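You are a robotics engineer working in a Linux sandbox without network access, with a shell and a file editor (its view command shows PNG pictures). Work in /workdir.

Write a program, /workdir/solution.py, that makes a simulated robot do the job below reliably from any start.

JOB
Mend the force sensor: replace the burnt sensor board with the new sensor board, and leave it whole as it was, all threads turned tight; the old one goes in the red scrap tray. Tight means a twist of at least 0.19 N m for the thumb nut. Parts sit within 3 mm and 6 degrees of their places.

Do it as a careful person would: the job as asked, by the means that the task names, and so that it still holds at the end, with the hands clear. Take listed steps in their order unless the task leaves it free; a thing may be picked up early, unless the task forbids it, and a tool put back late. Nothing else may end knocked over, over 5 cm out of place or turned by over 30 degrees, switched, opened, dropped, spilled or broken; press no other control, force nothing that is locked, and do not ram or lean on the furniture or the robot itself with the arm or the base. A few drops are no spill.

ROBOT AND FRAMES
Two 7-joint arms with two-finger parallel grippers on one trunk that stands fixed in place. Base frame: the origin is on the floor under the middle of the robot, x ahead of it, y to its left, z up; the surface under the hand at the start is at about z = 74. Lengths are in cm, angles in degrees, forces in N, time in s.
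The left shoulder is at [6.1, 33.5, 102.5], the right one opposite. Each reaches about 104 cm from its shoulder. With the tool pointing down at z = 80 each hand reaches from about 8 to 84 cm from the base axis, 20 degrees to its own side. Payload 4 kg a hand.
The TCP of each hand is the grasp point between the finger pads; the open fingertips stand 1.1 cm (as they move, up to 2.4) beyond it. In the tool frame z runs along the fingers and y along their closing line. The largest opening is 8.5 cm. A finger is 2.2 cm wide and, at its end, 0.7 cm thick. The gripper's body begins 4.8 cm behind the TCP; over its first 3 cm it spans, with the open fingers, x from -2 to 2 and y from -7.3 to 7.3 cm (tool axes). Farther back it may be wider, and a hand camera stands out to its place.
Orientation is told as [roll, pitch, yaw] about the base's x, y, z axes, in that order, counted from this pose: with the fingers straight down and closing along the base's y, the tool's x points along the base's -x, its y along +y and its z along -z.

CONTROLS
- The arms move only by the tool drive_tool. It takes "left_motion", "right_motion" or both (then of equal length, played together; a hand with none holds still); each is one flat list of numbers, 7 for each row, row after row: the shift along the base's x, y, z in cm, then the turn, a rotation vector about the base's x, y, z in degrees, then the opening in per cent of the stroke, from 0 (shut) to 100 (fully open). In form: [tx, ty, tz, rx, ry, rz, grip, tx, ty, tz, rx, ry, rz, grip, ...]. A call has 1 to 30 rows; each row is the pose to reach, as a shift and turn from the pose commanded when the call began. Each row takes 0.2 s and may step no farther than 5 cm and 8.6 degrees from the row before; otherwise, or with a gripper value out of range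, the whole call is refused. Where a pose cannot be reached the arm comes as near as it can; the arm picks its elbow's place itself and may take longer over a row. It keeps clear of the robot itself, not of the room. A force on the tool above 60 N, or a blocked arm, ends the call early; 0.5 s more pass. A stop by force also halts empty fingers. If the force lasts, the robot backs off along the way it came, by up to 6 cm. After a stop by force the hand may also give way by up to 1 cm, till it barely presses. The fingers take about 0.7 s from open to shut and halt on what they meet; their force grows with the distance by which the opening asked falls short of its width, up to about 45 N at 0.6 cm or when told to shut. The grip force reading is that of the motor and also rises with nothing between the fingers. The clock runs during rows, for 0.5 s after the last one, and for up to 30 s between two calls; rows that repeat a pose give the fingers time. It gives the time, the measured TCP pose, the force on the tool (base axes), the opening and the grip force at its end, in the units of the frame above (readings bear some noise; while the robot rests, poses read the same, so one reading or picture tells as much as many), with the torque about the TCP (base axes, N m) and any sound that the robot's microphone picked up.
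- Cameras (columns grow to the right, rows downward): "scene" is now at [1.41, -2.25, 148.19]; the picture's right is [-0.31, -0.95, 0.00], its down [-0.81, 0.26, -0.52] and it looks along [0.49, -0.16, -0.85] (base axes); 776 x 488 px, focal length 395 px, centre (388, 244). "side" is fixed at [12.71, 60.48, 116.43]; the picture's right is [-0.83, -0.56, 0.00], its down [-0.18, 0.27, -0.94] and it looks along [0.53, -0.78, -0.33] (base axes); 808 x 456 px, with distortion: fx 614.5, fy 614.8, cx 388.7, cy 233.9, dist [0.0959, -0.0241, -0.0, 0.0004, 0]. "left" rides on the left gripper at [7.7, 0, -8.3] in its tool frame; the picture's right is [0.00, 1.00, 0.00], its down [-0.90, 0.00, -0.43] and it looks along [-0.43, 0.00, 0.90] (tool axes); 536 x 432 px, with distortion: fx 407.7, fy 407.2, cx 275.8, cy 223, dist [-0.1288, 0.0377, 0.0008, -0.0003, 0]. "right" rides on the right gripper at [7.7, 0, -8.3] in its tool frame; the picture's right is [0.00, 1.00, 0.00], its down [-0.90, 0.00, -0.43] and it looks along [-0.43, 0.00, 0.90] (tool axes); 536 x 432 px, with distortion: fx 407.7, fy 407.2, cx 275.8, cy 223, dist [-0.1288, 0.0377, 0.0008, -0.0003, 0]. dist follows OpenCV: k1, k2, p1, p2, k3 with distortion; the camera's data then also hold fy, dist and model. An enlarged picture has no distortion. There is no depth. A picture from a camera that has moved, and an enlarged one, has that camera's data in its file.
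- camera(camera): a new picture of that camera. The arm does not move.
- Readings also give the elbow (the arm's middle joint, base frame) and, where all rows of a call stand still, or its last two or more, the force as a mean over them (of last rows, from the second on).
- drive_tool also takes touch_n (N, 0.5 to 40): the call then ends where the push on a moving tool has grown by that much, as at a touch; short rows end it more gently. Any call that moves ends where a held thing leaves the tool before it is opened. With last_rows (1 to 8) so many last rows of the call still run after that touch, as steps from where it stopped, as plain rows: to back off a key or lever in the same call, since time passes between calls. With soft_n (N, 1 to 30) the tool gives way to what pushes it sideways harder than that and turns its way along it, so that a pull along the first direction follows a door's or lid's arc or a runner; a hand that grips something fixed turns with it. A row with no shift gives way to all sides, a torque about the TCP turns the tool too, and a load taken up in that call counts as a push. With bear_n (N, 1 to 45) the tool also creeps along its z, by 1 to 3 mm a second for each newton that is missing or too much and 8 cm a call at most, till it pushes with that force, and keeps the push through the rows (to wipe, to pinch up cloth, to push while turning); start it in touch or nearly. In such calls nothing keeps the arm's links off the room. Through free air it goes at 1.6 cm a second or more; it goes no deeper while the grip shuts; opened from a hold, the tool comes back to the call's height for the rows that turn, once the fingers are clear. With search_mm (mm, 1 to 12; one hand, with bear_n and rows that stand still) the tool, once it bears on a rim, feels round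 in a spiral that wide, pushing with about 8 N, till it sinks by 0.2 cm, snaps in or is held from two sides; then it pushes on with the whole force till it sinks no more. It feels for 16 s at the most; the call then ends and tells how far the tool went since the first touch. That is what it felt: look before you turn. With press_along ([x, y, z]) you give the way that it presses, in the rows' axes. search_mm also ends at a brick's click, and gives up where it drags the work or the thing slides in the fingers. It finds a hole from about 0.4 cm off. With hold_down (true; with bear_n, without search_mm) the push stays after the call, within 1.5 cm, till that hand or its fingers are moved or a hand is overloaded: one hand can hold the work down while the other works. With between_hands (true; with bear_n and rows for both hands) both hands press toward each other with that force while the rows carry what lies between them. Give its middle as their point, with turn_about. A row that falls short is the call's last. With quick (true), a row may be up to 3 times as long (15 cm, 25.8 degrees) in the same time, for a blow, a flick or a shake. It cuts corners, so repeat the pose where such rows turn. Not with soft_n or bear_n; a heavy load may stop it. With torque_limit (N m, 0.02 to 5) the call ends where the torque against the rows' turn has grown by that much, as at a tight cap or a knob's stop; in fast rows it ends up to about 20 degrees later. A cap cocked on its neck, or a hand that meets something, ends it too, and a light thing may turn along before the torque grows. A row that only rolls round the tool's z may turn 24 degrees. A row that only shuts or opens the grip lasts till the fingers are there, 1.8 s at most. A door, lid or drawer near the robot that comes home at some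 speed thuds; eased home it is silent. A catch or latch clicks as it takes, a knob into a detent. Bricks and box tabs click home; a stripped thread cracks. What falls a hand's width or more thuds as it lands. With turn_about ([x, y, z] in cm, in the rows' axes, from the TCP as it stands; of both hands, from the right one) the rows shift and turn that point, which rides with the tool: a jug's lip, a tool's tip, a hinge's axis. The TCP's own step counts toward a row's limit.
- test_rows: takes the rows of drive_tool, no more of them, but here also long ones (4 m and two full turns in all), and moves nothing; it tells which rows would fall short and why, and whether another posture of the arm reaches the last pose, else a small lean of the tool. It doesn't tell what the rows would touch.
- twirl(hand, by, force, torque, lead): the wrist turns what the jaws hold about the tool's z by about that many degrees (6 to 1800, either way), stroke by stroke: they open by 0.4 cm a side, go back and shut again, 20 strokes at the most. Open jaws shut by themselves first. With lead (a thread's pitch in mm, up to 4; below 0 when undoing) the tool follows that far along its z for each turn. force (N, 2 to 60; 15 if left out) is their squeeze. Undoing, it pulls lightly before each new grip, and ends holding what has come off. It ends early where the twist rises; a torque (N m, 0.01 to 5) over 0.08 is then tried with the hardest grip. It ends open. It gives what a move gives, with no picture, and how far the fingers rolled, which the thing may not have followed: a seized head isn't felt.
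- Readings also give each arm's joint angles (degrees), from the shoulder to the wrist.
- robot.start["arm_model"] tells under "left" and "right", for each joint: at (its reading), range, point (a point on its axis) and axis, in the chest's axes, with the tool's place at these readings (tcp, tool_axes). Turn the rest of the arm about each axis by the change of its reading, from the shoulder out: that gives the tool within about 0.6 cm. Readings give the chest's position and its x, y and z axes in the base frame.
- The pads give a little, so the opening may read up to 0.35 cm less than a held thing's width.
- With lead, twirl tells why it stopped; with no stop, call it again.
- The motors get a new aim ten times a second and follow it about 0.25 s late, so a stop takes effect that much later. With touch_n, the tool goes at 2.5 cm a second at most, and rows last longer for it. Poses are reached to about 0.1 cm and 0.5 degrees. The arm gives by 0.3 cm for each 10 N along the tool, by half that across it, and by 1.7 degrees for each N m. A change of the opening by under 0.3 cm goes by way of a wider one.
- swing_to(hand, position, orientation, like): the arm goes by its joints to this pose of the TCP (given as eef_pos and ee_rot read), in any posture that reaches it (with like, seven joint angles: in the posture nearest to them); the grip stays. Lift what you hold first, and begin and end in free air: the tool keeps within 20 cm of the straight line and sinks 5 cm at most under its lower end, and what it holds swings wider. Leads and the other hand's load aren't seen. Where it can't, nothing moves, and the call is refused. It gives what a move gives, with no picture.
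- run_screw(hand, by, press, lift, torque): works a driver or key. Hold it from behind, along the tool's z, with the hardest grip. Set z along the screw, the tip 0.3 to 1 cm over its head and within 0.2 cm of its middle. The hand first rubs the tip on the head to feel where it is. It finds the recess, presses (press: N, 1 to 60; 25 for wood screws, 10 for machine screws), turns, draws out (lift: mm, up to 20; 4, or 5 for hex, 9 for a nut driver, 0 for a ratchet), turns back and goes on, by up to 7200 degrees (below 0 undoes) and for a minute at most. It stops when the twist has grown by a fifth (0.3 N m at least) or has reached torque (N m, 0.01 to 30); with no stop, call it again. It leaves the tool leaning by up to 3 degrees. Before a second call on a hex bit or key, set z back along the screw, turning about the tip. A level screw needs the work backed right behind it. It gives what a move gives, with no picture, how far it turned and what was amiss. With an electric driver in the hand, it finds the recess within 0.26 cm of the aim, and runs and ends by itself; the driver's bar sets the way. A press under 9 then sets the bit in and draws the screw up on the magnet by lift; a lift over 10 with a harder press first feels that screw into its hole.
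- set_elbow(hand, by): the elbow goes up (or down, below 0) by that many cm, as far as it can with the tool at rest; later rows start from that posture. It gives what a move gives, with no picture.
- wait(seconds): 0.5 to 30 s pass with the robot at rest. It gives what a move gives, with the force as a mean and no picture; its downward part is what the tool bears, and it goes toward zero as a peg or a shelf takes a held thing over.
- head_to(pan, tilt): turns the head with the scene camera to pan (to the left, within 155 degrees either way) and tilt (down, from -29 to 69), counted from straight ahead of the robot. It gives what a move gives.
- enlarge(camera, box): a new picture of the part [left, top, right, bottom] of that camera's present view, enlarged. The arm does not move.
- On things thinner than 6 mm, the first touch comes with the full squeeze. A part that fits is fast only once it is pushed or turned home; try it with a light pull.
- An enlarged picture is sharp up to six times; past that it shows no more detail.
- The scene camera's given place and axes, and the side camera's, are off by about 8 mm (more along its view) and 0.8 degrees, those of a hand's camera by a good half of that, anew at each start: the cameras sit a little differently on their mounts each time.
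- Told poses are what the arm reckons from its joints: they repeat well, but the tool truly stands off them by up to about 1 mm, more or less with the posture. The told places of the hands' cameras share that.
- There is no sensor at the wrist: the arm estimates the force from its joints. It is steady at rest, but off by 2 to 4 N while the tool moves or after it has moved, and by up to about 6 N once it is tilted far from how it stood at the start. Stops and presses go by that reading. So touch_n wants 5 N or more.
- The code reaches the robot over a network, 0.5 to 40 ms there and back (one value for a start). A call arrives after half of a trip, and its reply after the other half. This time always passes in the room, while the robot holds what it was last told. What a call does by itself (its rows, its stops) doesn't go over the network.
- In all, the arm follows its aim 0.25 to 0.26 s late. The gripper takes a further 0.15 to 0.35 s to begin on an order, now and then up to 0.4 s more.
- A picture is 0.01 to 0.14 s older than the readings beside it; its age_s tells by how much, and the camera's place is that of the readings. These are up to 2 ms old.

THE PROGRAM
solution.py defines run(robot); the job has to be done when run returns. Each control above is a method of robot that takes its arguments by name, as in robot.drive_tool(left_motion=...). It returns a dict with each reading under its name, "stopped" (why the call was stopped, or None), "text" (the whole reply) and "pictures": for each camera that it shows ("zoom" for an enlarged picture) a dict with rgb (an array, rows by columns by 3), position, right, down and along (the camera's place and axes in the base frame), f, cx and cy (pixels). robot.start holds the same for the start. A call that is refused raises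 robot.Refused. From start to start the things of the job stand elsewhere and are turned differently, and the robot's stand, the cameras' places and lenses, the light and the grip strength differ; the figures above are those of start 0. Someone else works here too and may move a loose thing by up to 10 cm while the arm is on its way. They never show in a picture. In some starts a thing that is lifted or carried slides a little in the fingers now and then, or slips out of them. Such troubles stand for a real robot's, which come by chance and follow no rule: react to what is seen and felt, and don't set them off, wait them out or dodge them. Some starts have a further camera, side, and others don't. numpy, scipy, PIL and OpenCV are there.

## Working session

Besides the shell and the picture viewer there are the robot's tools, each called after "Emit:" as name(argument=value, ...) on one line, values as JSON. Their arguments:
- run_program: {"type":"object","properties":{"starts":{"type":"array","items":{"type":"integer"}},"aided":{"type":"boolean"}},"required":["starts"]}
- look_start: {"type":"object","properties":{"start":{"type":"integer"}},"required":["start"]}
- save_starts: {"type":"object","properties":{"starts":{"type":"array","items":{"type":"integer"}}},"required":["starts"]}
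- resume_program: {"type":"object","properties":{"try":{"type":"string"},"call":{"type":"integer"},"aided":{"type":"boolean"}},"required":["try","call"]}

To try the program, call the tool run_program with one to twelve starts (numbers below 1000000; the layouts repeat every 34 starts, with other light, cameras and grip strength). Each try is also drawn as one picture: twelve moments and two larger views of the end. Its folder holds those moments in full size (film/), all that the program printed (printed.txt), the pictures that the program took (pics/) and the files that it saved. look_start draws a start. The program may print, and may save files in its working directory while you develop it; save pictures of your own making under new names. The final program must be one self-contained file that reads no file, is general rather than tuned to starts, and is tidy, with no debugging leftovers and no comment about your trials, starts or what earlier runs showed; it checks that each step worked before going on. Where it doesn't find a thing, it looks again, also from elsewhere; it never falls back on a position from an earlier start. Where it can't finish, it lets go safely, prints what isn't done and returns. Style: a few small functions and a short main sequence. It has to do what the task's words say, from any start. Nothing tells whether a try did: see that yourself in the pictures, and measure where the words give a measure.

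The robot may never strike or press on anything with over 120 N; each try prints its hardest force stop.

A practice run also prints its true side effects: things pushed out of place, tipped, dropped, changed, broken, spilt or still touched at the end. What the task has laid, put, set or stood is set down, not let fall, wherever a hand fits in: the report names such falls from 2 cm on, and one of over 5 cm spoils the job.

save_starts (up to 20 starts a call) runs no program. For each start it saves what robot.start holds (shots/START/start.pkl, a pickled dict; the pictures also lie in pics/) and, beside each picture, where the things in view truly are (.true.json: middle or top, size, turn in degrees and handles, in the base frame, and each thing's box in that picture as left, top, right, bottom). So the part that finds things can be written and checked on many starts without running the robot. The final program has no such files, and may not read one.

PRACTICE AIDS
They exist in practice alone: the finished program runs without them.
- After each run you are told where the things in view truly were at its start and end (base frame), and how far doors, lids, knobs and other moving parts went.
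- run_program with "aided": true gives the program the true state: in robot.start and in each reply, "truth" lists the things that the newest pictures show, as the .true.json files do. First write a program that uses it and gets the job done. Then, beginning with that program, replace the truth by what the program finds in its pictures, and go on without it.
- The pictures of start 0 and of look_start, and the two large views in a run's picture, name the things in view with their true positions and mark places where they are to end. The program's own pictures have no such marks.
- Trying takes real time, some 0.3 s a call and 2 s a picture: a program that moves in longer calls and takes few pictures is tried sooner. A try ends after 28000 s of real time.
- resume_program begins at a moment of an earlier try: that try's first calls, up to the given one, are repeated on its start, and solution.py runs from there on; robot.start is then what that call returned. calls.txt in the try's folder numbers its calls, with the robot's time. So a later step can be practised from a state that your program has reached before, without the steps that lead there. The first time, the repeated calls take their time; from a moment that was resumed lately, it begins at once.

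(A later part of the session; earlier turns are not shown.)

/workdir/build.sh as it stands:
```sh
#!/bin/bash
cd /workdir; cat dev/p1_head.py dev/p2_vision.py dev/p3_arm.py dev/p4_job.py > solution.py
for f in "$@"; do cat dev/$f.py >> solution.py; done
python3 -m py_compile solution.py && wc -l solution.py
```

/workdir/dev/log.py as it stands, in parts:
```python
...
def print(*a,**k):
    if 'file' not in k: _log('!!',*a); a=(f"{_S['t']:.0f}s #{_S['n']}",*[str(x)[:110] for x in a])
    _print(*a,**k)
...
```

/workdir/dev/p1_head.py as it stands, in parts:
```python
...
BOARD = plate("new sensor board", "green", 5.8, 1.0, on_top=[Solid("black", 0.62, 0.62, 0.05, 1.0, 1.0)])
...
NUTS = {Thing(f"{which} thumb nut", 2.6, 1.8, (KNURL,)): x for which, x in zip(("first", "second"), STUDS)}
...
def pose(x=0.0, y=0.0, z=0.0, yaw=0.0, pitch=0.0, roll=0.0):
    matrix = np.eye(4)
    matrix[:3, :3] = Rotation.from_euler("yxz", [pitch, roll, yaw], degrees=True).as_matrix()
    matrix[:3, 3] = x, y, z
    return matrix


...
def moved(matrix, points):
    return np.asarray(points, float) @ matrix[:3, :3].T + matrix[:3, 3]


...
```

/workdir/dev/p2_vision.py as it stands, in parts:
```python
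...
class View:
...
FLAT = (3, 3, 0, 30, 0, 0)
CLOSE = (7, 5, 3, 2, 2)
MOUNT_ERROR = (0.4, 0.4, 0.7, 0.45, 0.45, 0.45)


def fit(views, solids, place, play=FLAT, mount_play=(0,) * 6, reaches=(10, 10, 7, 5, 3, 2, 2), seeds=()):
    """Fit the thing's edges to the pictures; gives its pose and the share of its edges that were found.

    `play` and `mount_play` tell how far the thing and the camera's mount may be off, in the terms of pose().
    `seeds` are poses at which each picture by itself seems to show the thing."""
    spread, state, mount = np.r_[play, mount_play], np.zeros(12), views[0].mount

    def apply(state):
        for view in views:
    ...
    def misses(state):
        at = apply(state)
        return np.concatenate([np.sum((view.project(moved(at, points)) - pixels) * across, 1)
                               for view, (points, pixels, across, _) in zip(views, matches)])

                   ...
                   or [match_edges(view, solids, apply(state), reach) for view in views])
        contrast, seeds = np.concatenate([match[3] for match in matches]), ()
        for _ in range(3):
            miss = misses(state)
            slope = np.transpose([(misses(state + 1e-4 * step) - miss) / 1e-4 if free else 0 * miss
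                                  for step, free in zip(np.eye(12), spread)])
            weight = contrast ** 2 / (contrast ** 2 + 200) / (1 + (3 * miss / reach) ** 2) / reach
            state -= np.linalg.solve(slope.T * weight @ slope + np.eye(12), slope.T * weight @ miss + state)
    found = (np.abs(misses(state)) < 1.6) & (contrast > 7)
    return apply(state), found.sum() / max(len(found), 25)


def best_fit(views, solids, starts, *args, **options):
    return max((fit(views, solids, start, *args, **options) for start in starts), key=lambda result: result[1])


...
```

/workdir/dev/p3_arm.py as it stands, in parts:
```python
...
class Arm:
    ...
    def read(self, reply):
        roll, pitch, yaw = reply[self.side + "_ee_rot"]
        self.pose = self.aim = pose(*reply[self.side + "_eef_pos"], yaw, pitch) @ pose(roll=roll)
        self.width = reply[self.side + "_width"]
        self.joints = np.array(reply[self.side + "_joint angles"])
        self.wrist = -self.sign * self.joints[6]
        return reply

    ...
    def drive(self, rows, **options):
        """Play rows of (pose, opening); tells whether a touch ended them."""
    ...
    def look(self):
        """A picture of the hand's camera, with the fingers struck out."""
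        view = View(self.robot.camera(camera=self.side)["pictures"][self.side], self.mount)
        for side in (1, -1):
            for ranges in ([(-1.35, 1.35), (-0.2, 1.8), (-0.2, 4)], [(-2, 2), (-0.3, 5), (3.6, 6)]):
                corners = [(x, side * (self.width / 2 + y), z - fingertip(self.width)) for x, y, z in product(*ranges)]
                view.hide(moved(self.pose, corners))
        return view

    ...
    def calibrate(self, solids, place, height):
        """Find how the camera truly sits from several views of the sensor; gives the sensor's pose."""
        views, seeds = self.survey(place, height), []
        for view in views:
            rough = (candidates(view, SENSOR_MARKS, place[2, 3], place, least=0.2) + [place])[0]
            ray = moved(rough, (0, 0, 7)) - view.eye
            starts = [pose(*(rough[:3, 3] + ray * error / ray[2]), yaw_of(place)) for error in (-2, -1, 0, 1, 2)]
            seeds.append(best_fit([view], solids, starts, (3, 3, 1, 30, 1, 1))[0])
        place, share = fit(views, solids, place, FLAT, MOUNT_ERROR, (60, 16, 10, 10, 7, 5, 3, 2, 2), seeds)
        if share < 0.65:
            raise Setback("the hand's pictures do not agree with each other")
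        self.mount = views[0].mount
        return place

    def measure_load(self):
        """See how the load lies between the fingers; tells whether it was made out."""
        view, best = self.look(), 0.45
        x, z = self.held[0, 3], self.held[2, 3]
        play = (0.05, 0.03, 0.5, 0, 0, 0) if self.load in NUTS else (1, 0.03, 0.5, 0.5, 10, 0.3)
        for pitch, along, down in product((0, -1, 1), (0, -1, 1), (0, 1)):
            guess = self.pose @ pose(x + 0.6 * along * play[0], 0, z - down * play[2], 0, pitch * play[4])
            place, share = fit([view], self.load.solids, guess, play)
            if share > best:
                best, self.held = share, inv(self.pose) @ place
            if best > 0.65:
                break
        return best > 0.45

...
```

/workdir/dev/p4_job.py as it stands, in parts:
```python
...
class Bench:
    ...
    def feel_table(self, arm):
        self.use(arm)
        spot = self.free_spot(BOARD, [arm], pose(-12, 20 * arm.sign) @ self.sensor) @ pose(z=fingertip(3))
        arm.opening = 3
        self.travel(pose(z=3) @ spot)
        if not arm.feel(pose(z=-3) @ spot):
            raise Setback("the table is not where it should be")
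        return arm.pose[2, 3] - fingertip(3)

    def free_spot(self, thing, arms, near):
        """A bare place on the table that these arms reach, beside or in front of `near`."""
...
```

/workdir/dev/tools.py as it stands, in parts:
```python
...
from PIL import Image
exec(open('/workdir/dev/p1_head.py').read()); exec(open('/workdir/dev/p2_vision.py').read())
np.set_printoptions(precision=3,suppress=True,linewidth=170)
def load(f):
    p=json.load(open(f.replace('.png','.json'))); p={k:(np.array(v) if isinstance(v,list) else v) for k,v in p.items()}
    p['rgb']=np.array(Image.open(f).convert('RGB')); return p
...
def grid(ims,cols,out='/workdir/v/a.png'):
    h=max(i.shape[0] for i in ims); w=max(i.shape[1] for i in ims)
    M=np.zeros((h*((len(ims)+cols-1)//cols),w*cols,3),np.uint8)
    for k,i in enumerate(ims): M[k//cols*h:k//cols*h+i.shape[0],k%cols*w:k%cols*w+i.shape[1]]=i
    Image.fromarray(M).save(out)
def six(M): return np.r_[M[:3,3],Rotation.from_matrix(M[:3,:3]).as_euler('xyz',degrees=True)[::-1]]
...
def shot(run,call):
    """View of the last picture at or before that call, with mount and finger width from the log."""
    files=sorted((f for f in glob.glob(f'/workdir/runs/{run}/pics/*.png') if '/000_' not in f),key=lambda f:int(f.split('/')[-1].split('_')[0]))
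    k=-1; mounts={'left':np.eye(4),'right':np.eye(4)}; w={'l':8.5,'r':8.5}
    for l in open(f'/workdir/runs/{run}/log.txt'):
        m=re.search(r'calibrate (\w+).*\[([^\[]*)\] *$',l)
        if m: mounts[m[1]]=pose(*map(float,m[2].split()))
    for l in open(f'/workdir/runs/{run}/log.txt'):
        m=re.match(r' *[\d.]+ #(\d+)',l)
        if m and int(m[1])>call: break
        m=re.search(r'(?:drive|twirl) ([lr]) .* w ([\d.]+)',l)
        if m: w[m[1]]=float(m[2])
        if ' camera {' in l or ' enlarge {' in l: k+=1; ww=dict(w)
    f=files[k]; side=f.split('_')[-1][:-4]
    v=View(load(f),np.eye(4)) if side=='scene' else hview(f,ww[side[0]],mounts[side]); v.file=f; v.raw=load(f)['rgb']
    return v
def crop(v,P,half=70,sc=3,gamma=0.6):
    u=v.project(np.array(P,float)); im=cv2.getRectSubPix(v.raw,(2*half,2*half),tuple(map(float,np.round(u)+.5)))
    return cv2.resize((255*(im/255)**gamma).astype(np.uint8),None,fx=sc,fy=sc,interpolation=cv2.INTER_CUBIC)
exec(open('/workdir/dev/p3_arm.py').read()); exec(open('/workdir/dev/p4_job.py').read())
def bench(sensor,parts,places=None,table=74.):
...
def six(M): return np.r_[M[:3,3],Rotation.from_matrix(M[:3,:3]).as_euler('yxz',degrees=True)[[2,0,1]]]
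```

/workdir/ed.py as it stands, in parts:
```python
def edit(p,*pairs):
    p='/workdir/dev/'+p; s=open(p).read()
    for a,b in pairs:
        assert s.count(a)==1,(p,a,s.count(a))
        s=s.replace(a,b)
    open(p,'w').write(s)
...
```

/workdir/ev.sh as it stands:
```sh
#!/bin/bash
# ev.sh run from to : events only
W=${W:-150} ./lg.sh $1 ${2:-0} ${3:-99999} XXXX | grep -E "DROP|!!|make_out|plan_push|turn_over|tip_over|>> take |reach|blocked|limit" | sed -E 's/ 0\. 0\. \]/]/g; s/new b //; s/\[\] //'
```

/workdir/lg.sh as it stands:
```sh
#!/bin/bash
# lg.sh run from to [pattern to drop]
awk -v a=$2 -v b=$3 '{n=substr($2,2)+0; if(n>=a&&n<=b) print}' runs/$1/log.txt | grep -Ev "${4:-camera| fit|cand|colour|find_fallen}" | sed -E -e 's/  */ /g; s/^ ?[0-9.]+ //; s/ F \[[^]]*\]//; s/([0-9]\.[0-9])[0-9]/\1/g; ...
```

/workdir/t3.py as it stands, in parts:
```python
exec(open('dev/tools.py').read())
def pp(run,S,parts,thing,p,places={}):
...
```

```bash
cd /workdir && cp -r dev dev_v4 && ./build.sh && cp solution.py dev_v4/ && grep -E "#([6-9]|1[0-3]) " runs/026_start35/log.txt | sed -E 's/  */ /g' | cut -c1-150; echo; W=170 ./lg.sh 026_start36 290 298 "camera|cand|colour| fit"; W=170 ./ev.sh 026_start36 298 330; echo;  W=170 ./lg.sh 026_start37 196 201 "camera|cand|colour| fit"; W=170 ./ev.sh 026_start37 201 230; for r in "38 324 332" "38 354 360" "38 442 450" "35 412 420"; do set -- $r; echo; W=170 ./lg.sh 026_start$1 $2 $3 "camera|cand|colour| fit|>>"; done
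```

```text
1304 solution.py
 12.9 #6 camera {'camera': 'scene'}
 12.9 #6 candidates [s,s,s,s] 74.00 -> [[69.9 -3.2 74. 90. 0. 0. ]] 
 12.9 #6 candidates [s] 74.00 -> [[79.8 27.1 74. 90. 0. 0. ]] 
 12.9 #6 candidates [s] 74.00 -> [[ 62.7 -20. 74. 170. 0. 0. ]] 
 12.9 #6 >> measure_up 
 17.6 #7 drive r 12 [57.9, -23.27, 79.25] [-0.2, 0.2, -89.8] w 3.01 0.1 F [1.1, 0.7, 0.8] j [-7, 88, 75]
 21.8 #8 drive r 30 {'touch_n': 6} [57.99, -23.26, 77.31] [0.4, 0.1, -89.8] w 3.01 0.6 F [0.0, -0.4, 0.0] j [-6, 89, 74] TOUCH
 23.1 #9 drive r 27 {'touch_n': 6} [57.95, -23.26, 77.31] [0.3, 0.1, -89.8] w 3.01 0.3 F [1.2, 0.2, 0.0] j [-6, 89, 74] TOUCH
 23.1 #9 feel_table right -> 74.96 
 26.1 #10 drive r 12 [35.94, -45.99, 102.01] [-0.1, 0.3, -90.3] w 3.01 0.0 F [1.2, 0.7, 0.3] j [-4, 106, 113]
 29.3 #11 drive l 13 [57.94, 16.88, 79.37] [0.0, -0.2, 90.2] w 2.96 0.1 F [-0.7, -0.7, -0.9] j [-12, 84, 63]
 34.6 #12 drive l 30 {'touch_n': 6} [57.87, 16.87, 76.39] [0.0, -0.2, 90.2] w 2.96 0.1 F [-2.4, -0.2, 0.8] j [-12, 85, 63] TOUCH
 35.9 #13 drive l 21 {'touch_n': 6} [57.9, 16.86, 76.39] [0.0, -0.2, 90.2] w 2.96 0.0 F [-2.0, -0.3, 1.0] j [-12, 85, 63] TOUCH
 35.9 #13 feel_table left -> 74.04 
 35.9 #13 !! Setback: the hands feel the table at different heights
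 35.9 #13 >> recover 

#290 drive r 7 [53.6 -26.2 88.2] [0.0 0.1 -89.3] w 8.5 0.0 j [-11 93 76]
#291 recognise dust seal -> [ 53.6 -26.3 73.9 90.6 0. 0. ] []
#292 drive r 3 [53.6 -26.2 79.1] [-0.1 0.0 -89.3] w 6.4 0.1 j [-10 98 74]
#293 recognise dust seal -> [ 53.8 -26.5 73.9 90.5 0. 0. ] []
#293 >> take dust seal [ 53.8 -26.5 73.9 90.5 0. 0. ] G(0.2 [ 53.8 -26.5 76.2 -89.4 0. 0. ] 6.4)
#294 drive r 1 [53.8 -26.5 78.2] [-0.1 0.0 -89.3] w 6.4 0.1 j [-10 98 74]
#295 drive r 7 {'touch_n': 8} [54.0 -26.5 76.6] [0.4 0.0 -89.3] w 6.4 1.5 j [-9 99 74]
#296 drive r 1 [54.2 -26.4 77.2] [0.7 0.0 -89.3] w 0.0 37.7 j [-9 98 74]
#297 drive r 1 [54.2 -26.4 77.2] [0.7 0.0 -89.3] w 6.3 0.1 j [-9 98 74]
#297 !! Setback: the fingers missed the dust seal
#297 >> recover 
#298 wait {'seconds': 1}
#312 make_out dust seal -> [[ 56.8 -29.5 74. -95.2]0] []
#316 >> take dust seal [ 56.8 -29.5 73.9 84.8] G(0.5 [ 56.8 -29.5 76.2 -95.1] 5.9)

#196 drive l 2 [47.0 4.6 91.2] [0.0 -0.1 90.0] w 8.4 0.0 j [-4 87 53]
#197 make_out [] cross -> [[ 43.2 3.6 73.9 -52.1 0. 0. ]2] []
#197 >> take cross [ 43.2 3.6 73.9 -52.1 0. 0. ] G(0.1 [ 43.9 2.7 76.1 127.8 0. 0. ] 7.0)
#198 drive l 8 [43.9 2.6 78.0] [0.1 0.1 127.9] w 6.9 0.1 j [5 98 18]
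#199 drive l 7 {'touch_n': 8} [43.9 2.7 76.0] [0.1 0.1 127.8] w 6.9 0.1 j [4 99 18]
#200 drive l 1 [44.0 2.6 76.3] [0.0 0.3 127.9] w 0.0 36.2 j [4 98 18]
#201 drive l 1 [44.0 2.6 76.3] [0.0 0.1 127.8] w 6.9 0.1 j [4 98 18]
#201 !! Setback: the fingers missed the cross
#201 >> recover 
#201 !! Setback: the fingers missed the cross
#213 make_out cross -> [[ 33.8 7.1 73.9 -53.0]2] []
#213 >> take cross [ 33.8 7.1 73.9 -53.0] G(0.1 [ 34.5 6.1 76.1 126.9] 7.0)
#217 >> turn_over 

#324 recognise first nut -> [ 59.7 2.9 74.0 -89.9 0. 0. ] []
#325 drive r 3 [59.7 2.8 80.0] [0.0 -0.2 -150.0] w 3.7 0.1 j [5 55 -1]
#326 recognise first nut -> [ 59.7 2.9 74.0 -89.9 0. 0. ] []
#327 drive r 1 [59.7 2.8 79.0] [0.0 -0.2 -150.0] w 3.7 0.1 j [5 56 -1]
#328 drive r 7 {'touch_n': 8} [59.7 2.9 76.9] [0.0 -0.2 -150.0] w 3.7 0.1 j [5 56 -1]
#329 drive r 1 [59.7 2.9 76.9] [0.0 -0.2 -150.0] w 2.5 40.7 j [5 56 -1]
#330 drive r 6 {'touch_n': 20} [59.6 2.9 79.9] [0.0 -0.2 -150.0] w 2.5 41.1 j [5 56 -1]
#331 drive r 20 [59.7 -6.2 86.8] [0.1 -0.1 -28.8] w 2.5 40.4 j [-22 66 114]
#332 measure_load right -> False [-0.0 0.0 -2.9 60.1 0.1 0.1] world [59.7 -6.2 83.9 31.3 -0.0 0.1] []
#332 !! Setback: the first nut has shifted in the fingers

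#354 recognise first nut -> [59.8 3.0 74.0 -0. 0. 0. ] []
#355 drive r 1 [59.8 3.0 79.0] [0.0 0.0 -150.2] w 3.8 0.0 j [16 56 4]
#356 drive r 7 {'touch_n': 8} [59.7 3.0 76.9] [0.0 -0.1 -150.2] w 3.8 0.0 j [16 57 4]
#357 drive r 1 [59.7 3.0 77.0] [0.0 0.0 -150.2] w 2.3 41.0 j [16 57 4]
#358 drive r 6 {'touch_n': 20} [59.8 3.1 79.9] [0.0 -0.1 -150.2] w 2.3 40.5 j [16 56 4]
#359 drive r 21 [59.7 -6.2 86.9] [0.1 0.2 -28.7] w 2.3 40.6 j [-12 66 119]
#360 measure_load right -> False [ -0.0 0.0 -2.9 150.2 0. 0. ] world [ 59.6 -6.2 83.9 121.5 -0.2 0.0] []
#360 !! Setback: the first nut has shifted in the fingers

#442 recognise second nut -> [ 59.8 -22.9 74.0 -90.8 0. 0. ] []
#443 drive r 7 [59.8 -22.9 79.9] [0.0 -0.2 179.4] w 3.8 0.0 j [-44 82 -41]
#444 recognise second nut -> [ 59.8 -23.0 74.0 -90.8 0. 0. ] []
#445 drive r 1 [59.8 -23.0 79.0] [0.0 -0.1 179.4] w 3.8 0.1 j [-44 82 -42]
#446 drive r 7 {'touch_n': 8} [59.8 -23.0 76.9] [0.0 -0.1 179.4] w 3.8 0.1 j [-42 83 -42]
#447 drive r 1 [59.8 -23.0 76.9] [0.0 -0.1 178.9] w 2.6 40.7 j [-42 83 -43]
#448 drive r 6 {'touch_n': 20} [59.8 -22.9 80.0] [-0.1 -0.1 178.9] w 2.6 40.5 j [-44 82 -41]
#449 drive r 24 [59.7 -13.7 86.8] [0.2 0.2 -35.6] w 2.6 41.2 j [-74 72 87]
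#450 measure_load right -> False [ 0.0 0.0 -2.9 90.3 -0. 0.1 ] world [ 59.8 -13.7 83.9 54.7 -0.2 0.3 ] []
#450 !! Setback: the second nut has shifted in the fingers

#412 recognise second nut -> [ 70.5 -27.7 74.0 -90.3 0. 0. ] []
#413 drive r 3 [70.4 -27.7 79.9] [-0.1 -0.1 179.4] w 3.8 0.2 j [0 55 -5]
#414 recognise second nut -> [ 70.5 -27.7 74.0 -90.3 0. 0. ] []
#415 drive r 1 [70.5 -27.7 79.0] [-0.1 0.0 179.4] w 3.8 0.1 j [0 56 -5]
#416 drive r 7 {'touch_n': 8} [70.5 -27.7 76.9] [-0.1 -0.1 179.4] w 3.8 0.2 j [0 56 -5]
#417 drive r 1 [70.5 -27.7 76.9] [-0.1 -0.1 179.9] w 2.5 45.8 j [0 56 -4]
#418 drive r 6 {'touch_n': 20} [70.5 -27.7 80.0] [-0.1 -0.1 179.9] w 2.5 45.8 j [0 55 -4]
#419 drive r 23 [69.6 -8.8 86.8] [0.2 0.1 -34.3] w 2.5 46.1 j [-27 36 116]
#420 measure_load right -> False [ 0.0 -0.0 -2.9 89.8 -0.1 0.1 ] world [69.6 -8.8 83.8 55.5 -0.3 0.2 ] []
#420 !! Setback: the second nut has shifted in the fingers
```

```bash
cd /workdir && cat > /tmp/e.py <<'EOF'
from ed import *
edit('p4_job.py',("self.free_spot(BOARD, [arm], pose(-12","self.free_spot(None, [arm], pose(-12"))
EOF
PYTHONPATH=. python3 /tmp/e.py; grep -B1 -hE "measure_load.*-> (True|False) .*" runs/026_start38/log.txt | grep -A1 "\[s\] .* 83.[89]" | sed -E 's/  */ /g' | cut -c1-170; cat > /tmp/a.py <<'EOF'
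exec(open('dev/tools.py').read())
ims=[]
for run in ('026_start38','026_start35'):
    L=open(f'runs/{run}/log.txt').read(); L=L[L.index('>> screw_on'):]
    for n in re.findall(r'#(\d+) +measure_load',L):
        v=shot(run,int(n)); im=crop(v,moved(v.hand,(0,0,-1.8)),65,3,.5); ims.append(im); print(run,n)
grid(ims,4)
EOF
python3 /tmp/a.py
```

```text
 546.0 #264 fit [] [s] [ 59.7 -10.05 83.91 -90.1 0. 0.1 ] -> [[ 59.76 -10.18 83.9 -90.06 0.46 0.12],0.78] 
 546.0 #264 measure_load right -> True [ 0.17 0.06 -2.22 0.04 0.46 0.02] world [ 59.76 -10.18 83.9 -90.06 0.46 0.12] []
--
 598.6 #298 fit [] [s] [ 59.76 -10.05 83.98 -90.1 0. 0.2 ] -> [[ 59.82 -10.04 83.97 -90.18 0.48 0.19],0.83] 
 598.6 #298 measure_load right -> True [-0.07 0.07 -2.29 -0.08 0.48 -0.01] world [ 59.82 -10.04 83.97 -90.18 0.48 0.19] []
--
 689.2 #360 fit [] [s] [ 59.7 -6.26 83.42 -28.7 0.2 0.1 ] -> [[ 59.72 -6.26 83.95 -28.7 0.2 0.1 ],0.44] 
 689.2 #360 measure_load right -> False [ -0.04 0.02 -2.98 150.2 0. 0. ] world [ 59.69 -6.23 83.92 121.5 -0.22 0.01] []
--
 733.1 #388 fit [] [s] [ 59.85 -6.25 83.47 -28.6 -0.1 0.1 ] -> [[ 59.87 -6.27 83.96 -28.6 -0.1 0.1 ],0.52] 
 733.1 #388 measure_load right -> True [ 0.06 -0.01 -2.97 0. -0. 0. ] world [ 59.86 -6.26 83.97 -28.6 -0.1 0.1 ] []
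026_start38 332
026_start38 360
026_start38 388
026_start38 450
026_start38 481
026_start35 358
026_start35 420
026_start35 448
```

View /workdir/v/a.png

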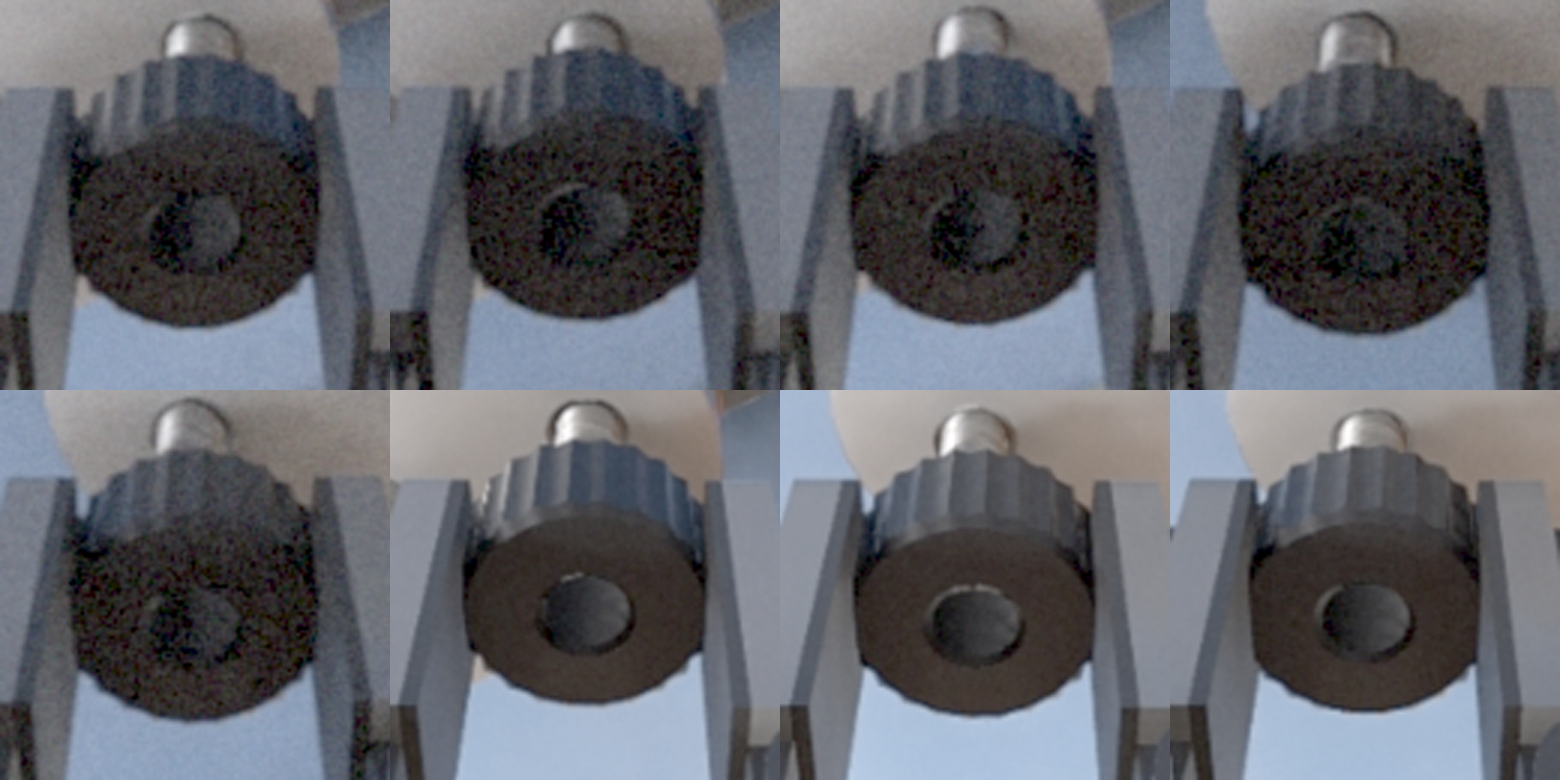

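```bash
cd /workdir && cat > /tmp/e.py <<'EOF'
from ed import *
edit('p2_vision.py',("found = (np.abs(misses(state)) < 1.6) & (contrast > 7)","found = (np.abs(misses(state)) < 0.8 * reaches[-1]) & (contrast > 7)"))
EOF
PYTHONPATH=. python3 /tmp/e.py; cat > /tmp/a.py <<'EOF'
exec(open('dev/tools.py').read())
for run in sorted(glob.glob('runs/02[56]*')):
    run=run[5:]; L=open(f'runs/{run}/log.txt').read()
    if '>> screw_on' not in L: continue
    L=L[L.index('>> screw_on'):]; out=[]
    for n in re.findall(r'#(\d+) +measure_load',L):
        v=shot(run,int(n)); g=v.hand@pose(z=-2.98)
        a=fit([v],NUT.solids,g,(.05,.03,.5,0,0,0)); b=best_fit([v],NUT.solids,[g@pose(z=z) for z in(0,-.5)],(.05,.03,.5,0,0,0),reaches=(10,10,7,5,4,4))
        out.append(f'{a[1]:.2f}>{b[1]:.2f} {(inv(v.hand)@b[0])[[0,2],3].round(2)}')
    print(run[9:],' | '.join(out))
EOF
python3 /tmp/a.py
```

```text
28 0.80>0.80 [-0.02 -3.14] | 0.76>0.76 [ 0.01 -2.98]
29 0.80>0.80 [-0.01 -3.1 ] | 0.68>0.72 [ 0.02 -3.02]
30 0.76>0.76 [-0.   -2.96] | 0.76>0.76 [ 0.   -3.01]
31 0.76>0.76 [ 0.02 -2.95] | 0.24>0.32 [-0.   -3.06] | 0.84>0.84 [ 0.02 -2.95] | 0.76>0.80 [ 0.02 -2.95]
32 0.72>0.72 [ 0.02 -2.97] | 0.68>0.72 [ 0.01 -2.99]
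33 0.72>0.72 [ 0.02 -2.91] | 0.72>0.72 [ 0.02 -2.95]
34 0.72>0.72 [ 0.03 -2.81] | 0.52>0.80 [ 0.04 -2.78]
27 0.72>0.72 [-0.   -3.09] | 0.72>0.72 [-0.01 -3.08]
35 0.80>0.80 [ 0.01 -3.1 ] | 0.72>0.76 [ 0.03 -2.94] | 0.72>0.72 [ 0.02 -2.99]
36 0.80>0.80 [ 0.01 -3.07] | 0.80>0.80 [ 0.01 -3.11]
37 0.72>0.72 [ 0.01 -2.95] | 0.72>0.72 [ 0.02 -2.87]
38 0.80>0.80 [ 0.02 -3.  ] | 0.72>0.72 [ 0.01 -3.11] | 0.76>0.80 [ 0.02 -3.06] | 0.44>0.80 [ 0.04 -2.9 ] | 0.52>0.76 [ 0.03 -2.96]
39 0.68>0.72 [ 0.01 -2.94] | 0.72>0.72 [ 0.02 -3.04]
40 0.72>0.72 [-0.01 -3.12] | 0.72>0.72 [-0.   -3.03]
41 0.72>0.72 [ 0.02 -2.99] | 0.80>0.80 [ 0.01 -3.11]
42 0.48>0.68 [ 0.02 -2.96] | 0.64>0.72 [ 0.02 -2.98]
43 0.68>0.72 [ 0.02 -3.03] | 0.72>0.72 [ 0.01 -3.09]
44 0.76>0.76 [ 0.02 -3.04] | 0.76>0.76 [ 0.02 -2.92]
45 0.76>0.80 [ 0.01 -3.05] | 0.80>0.80 [ 0.02 -2.95]
```

```bash
cd /workdir && grep -hE "#33[12] " runs/026_start38/log.txt | head -5 | sed -E 's/  */ /g' | cut -c1-170;  grep -hE "#4(19|20) " runs/026_start35/log.txt | head -5 | sed -E 's/  */ /g' | cut -c1-170; grep -h calibrate runs/026_start3[58]/log.txt | sed -E 's/  */ /g'; cat > /tmp/a.py <<'EOF'
exec(open('dev/tools.py').read())
for run,n in (('026_start38',332),('026_start35',420),('026_start35',358)):
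    v=shot(run,n); print(six(v.hand),six(v.mount),v.file, load(v.file).get('age_s'))
EOF
python3 /tmp/a.py
```

```text
 645.5 #331 drive r 20 [59.71, -6.29, 86.87] [0.1, -0.1, -28.8] w 2.56 40.4 F [-0.3, -0.6, 2.3] j [-22, 66, 114]
 645.5 #332 camera {'camera': 'right'}
 645.5 #332 fit [] [s] [ 59.7 -6.28 83.97 -28.8 -0.1 0.1 ] -> [[ 59.71 -6.28 84.04 -28.8 -0.1 0.1 ],0.40] 
 645.5 #332 fit [] [s] [ 59.71 -6.28 83.47 -28.8 -0.1 0.1 ] -> [[ 59.7 -6.28 83.41 -28.8 -0.1 0.1 ],0.20] 
 645.5 #332 fit [] [s] [ 59.68 -6.27 83.97 -28.8 -0.1 0.1 ] -> [[ 59.68 -6.27 84.08 -28.8 -0.1 0.1 ],0.36] 
 891.0 #419 drive r 23 [69.67, -8.8, 86.81] [0.2, 0.1, -34.3] w 2.56 46.1 F [0.6, 0.1, 0.4] j [-27, 36, 116]
 891.0 #420 camera {'camera': 'right'}
 891.0 #420 fit [] [s] [ 69.68 -8.8 83.89 -34.3 0.1 0.2 ] -> [[ 69.69 -8.8 84. -34.3 0.1 0.2 ],0.36] 
 891.0 #420 fit [] [s] [ 69.68 -8.8 83.39 -34.3 0.1 0.2 ] -> [[ 69.68 -8.79 83.23 -34.3 0.1 0.2 ],0.20] 
 891.0 #420 fit [] [s] [ 69.66 -8.78 83.89 -34.3 0.1 0.2 ] -> [[ 69.67 -8.78 84.03 -34.3 0.1 0.2 ],0.32] 
 79.9 #35 calibrate left [s,s,s,s] [69.55 -4.89 74.01 90.2 0. 0. ] -> [69.57 -5.13 74.01 90.62 0. 0. ] [ 0.05 -0.21 -0.28 -0.42 -0.13 0.13]
 108.0 #46 calibrate right [s,s,s,s] [ 69.13 -4.49 74.01 -90.31 0. 0. ] -> [ 69.54 -4.98 74.01 -90.07 0. 0. ] [ 0.44 0.16 -0.19 -0.21 -0.2 -0.84]
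 47.8 #22 calibrate left [s,s,s,s] [ 59.51 -10.29 74.02 87.44 0. 0. ] -> [ 59.48 -10.08 74.02 90.04 0. 0. ] [ 0.11 0.4 -1.48 -0.37 0.08 0.14]
 75.1 #33 calibrate right [s,s,s,s] [ 59.31 -9.66 74.02 -90.21 0. 0. ] -> [ 59.58 -10.07 74.02 -89.93 0. 0. ] [ 0.09 0.46 0.08 -0.07 0.43 0.21]
[ 59.817  -6.357  86.888 -28.774  -0.142   0.029] [ 0.09  0.46  0.08 -0.07  0.43  0.21] /workdir/runs/026_start38/pics/377_right.png 0.05
[ 69.78   -8.777  86.825 -34.299   0.183   0.196] [ 0.44  0.16 -0.19 -0.21 -0.2  -0.84] /workdir/runs/026_start35/pics/468_right.png 0.033
[ 69.682  -1.215  86.965 -28.195   0.178   0.034] [ 0.44  0.16 -0.19 -0.21 -0.2  -0.84] /workdir/runs/026_start35/pics/402_right.png 0.022
```

```bash
cd /workdir && cat > /tmp/e.py <<'EOF'
from ed import *
edit('p3_arm.py',('''        """A picture of the hand's camera, with the fingers struck out."""
''','''        """A picture of the hand's camera once the arm has settled, with the fingers struck out."""
        self.drive([(self.aim, self.opening)])
'''),
("""        play = (0.05, 0.03, 0.5, 0, 0, 0) if self.load in NUTS else (1, 0.03, 0.5, 0.5, 10, 0.3)
""","""        play = (0.05, 0.03, 0.5, 0, 0, 0) if self.load in NUTS else (1, 0.03, 0.5, 0.5, 10, 0.3)
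        reaches = JAGGED if self.load in NUTS else FAR
"""),
("place, share = fit([view], self.load.solids, guess, play)","place, share = fit([view], self.load.solids, guess, play, reaches=reaches)"))
edit('p2_vision.py',("""CLOSE = (7, 5, 3, 2, 2)
MOUNT_ERROR = (0.4, 0.4, 0.7, 0.45, 0.45, 0.45)
""","""MOUNT_ERROR = (0.4, 0.4, 0.7, 0.45, 0.45, 0.45)
# How far from the model's edges those of the picture are sought, in pixels, round by round.
FAR = (10, 10, 7, 5, 3, 2, 2)
CLOSE = (7, 5, 3, 2, 2)
JAGGED = (10, 10, 7, 5, 4, 4)
"""),("reaches=(10, 10, 7, 5, 3, 2, 2), seeds","reaches=FAR, seeds"))
edit('p3_arm.py',("(60, 16, 10, 10, 7, 5, 3, 2, 2), seeds","(60, 16, *FAR), seeds"))
EOF
PYTHONPATH=. python3 /tmp/e.py; ./build.sh log; cat stats.py; python3 stats.py 026; cat dev/drop.py
```

```text
1363 solution.py
import re,sys,glob,collections
D=collections.defaultdict(list)
for f in sorted(sum([glob.glob(f'runs/{r}_*/log.txt') for r in sys.argv[1:]],[])):
    sh=[];cs=None
    for l in open(f):
        m=re.search(r'   fit .*,([\d.]+)\] *$',l)
        if m: sh.append(float(m[1])); continue
        m=re.search(r'colour_share.*-> ([\d.]+)',l)
        if m: cs=float(m[1]); continue
        m=re.search(r'>> (take_off|put_on|screw_on|scrap) +(.*)',l)
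        if m: cur=m[2].strip().split()[-1] if 'burnt' not in l else 'burnt'
        m=re.search(r'   (sensor_shows|recognise|measure_load|calibrate)',l)
        if m and sh:
            D[m[1],cur if m[1]!='calibrate' else ''].append(f"{max(sh)*100:.0f}"+(f"/{cs*100:.0f}" if cs is not None and cs<.9 else '')); sh=[];cs=None
        if 'camera' in l: sh=[];cs=None
for k in sorted(D): print(*k,':',*sorted(D[k],key=lambda s:int(s.split('/')[0]))[:14],'| colour',*sorted([s for s in D[k] if '/' in s],key=lambda s:int(s.split('/')[1]))[:5],'n',len(D[k]))
calibrate  : 90 91 91 91 91 91 92 92 92 93 93 93 93 93 | colour n 24
measure_load board : 92 92 94 94 94 95 95 95 95 96 97 99 | colour n 12
measure_load cross : 80 82 84 84 84 85 85 85 86 86 87 87 | colour n 12
measure_load frame : 72 76 76 76 77 77 78 78 79 83 84 86 | colour n 12
measure_load nut : 36 40 44 44 48 48 52 56 56 56 56 60 64 68 | colour n 28
measure_load plate : 73 77 79 80 80 80 81 82 83 84 85 85 | colour n 12
measure_load seal : 73 73 76 78 78 81 83 83 83 84 86 88 | colour n 12
recognise board : 72 80 83 86 86 87 91 92 93 94 94 95 95 95 | colour n 36
recognise burnt : 72 76 81 82/75 84 84 87 87 87 88 88 88 88 89 | colour 82/75 n 85
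recognise cross : 85 85 86 87 87 88 88 88 89 89 90 90 90 92 | colour n 26
recognise frame : 75 76 76 76 80 81 81 81 83 84 85 85 86 86 | colour n 24
recognise nut : 19 36 39 42 47 47 58 64 67 67 67 69 69 69 | colour n 62
recognise plate : 64 68/89 84 84 86 87 87 88 91 91 91 91 92 93 | colour 68/89 n 33
recognise seal : 76 79 80 80 80 80 81 82 82 82 83 83 83 84 | colour n 29
sensor_shows board : 92 93/0 93/0 93 94 94 94 94 94 94 94 96 96 97 | colour 93/0 93/0 n 14
sensor_shows burnt : 89 89 89 90 90 92 92 92 93 94 94 94 | colour n 12
sensor_shows cross : 83 83 84 84 84 84 84 84 85 85 85 85 85 85 | colour 87/8 n 25
sensor_shows frame : 77 82 83 84/87 84/88 84 85 85 85 85 85 85/86 85 85 | colour 89/83 90/84 85/86 86/87 84/87 n 24
sensor_shows nut : 84 85 86 87 89 89 89 89 90 90 90 91 91 92 | colour n 48
sensor_shows plate : 93 94 94 94 95 95 95 95 95 95 95 95 96 96 | colour n 24
sensor_shows seal : 83/0 86 87/0 87 87 88 89 89 89 89 89 90 90 90 | colour 83/0 87/0 n 26


# ---- DEV DROP HARNESS
_D={'rng':None,'seen':set(),'arm':None}
_carry=Bench.carry; _drive=Arm.drive
def _c(b,target):
    t=b.arm.load; key=(t.name,bool(apart(target,b.sensor)<6))
    near=min(apart(target,b.sensor),apart(b.arm.aim,b.sensor))<6
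    if near and key not in _D['seen'] and apart(target,b.arm.aim)>3:
        _D['seen'].add(key)
        if _D['rng'].random()<(0.5 if t in NUTS else 0.6 if t in (BOARD,COVER) else 0.25): _D['arm']=b
    try: return _carry(b,target)
    finally: _D['arm']=None
def _d(a,rows,**o):
    b=_D['arm']
    if b and a.load:
        d=np.array([apart(h,b.sensor) for h,_ in rows]); w=np.where((d>1)&(d<10),1,0.06)
        if w.max()==1 or len(rows)<30:
            _D['arm']=None; k=_D['rng'].choice(len(rows),p=w/w.sum())
            _log('DROP',a.load.name,_six(inv(b.sensor)@rows[k][0]))
            _drive(a,rows[:k]+[(h,a.load.width+1.2) for h,_ in (rows+rows[-1:]*4)[k:k+4]])
            return _drive(a,[(a.aim,0)])
    return _drive(a,rows,**o)
Bench.carry=_c; Arm.drive=_d
def _screw(b,nut):
    if nut not in b.parts:
        b.fetch(nut); b.start_thread(nut)
Bench.screw_on=_screw
_run0=_run
def _run(robot):
    _D['rng']=np.random.default_rng(int(abs(sum(robot.start['left_joint angles']))*100)); _run0(robot)
_p2=print
def print(*a,**k):
    if 'file' not in k and 'slipped' in str(a[-1]): return _log('!!',*a)
    _p2(*a,**k)
```

```bash
cd /workdir && ./build.sh log drop
```

```text
1398 solution.py
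```

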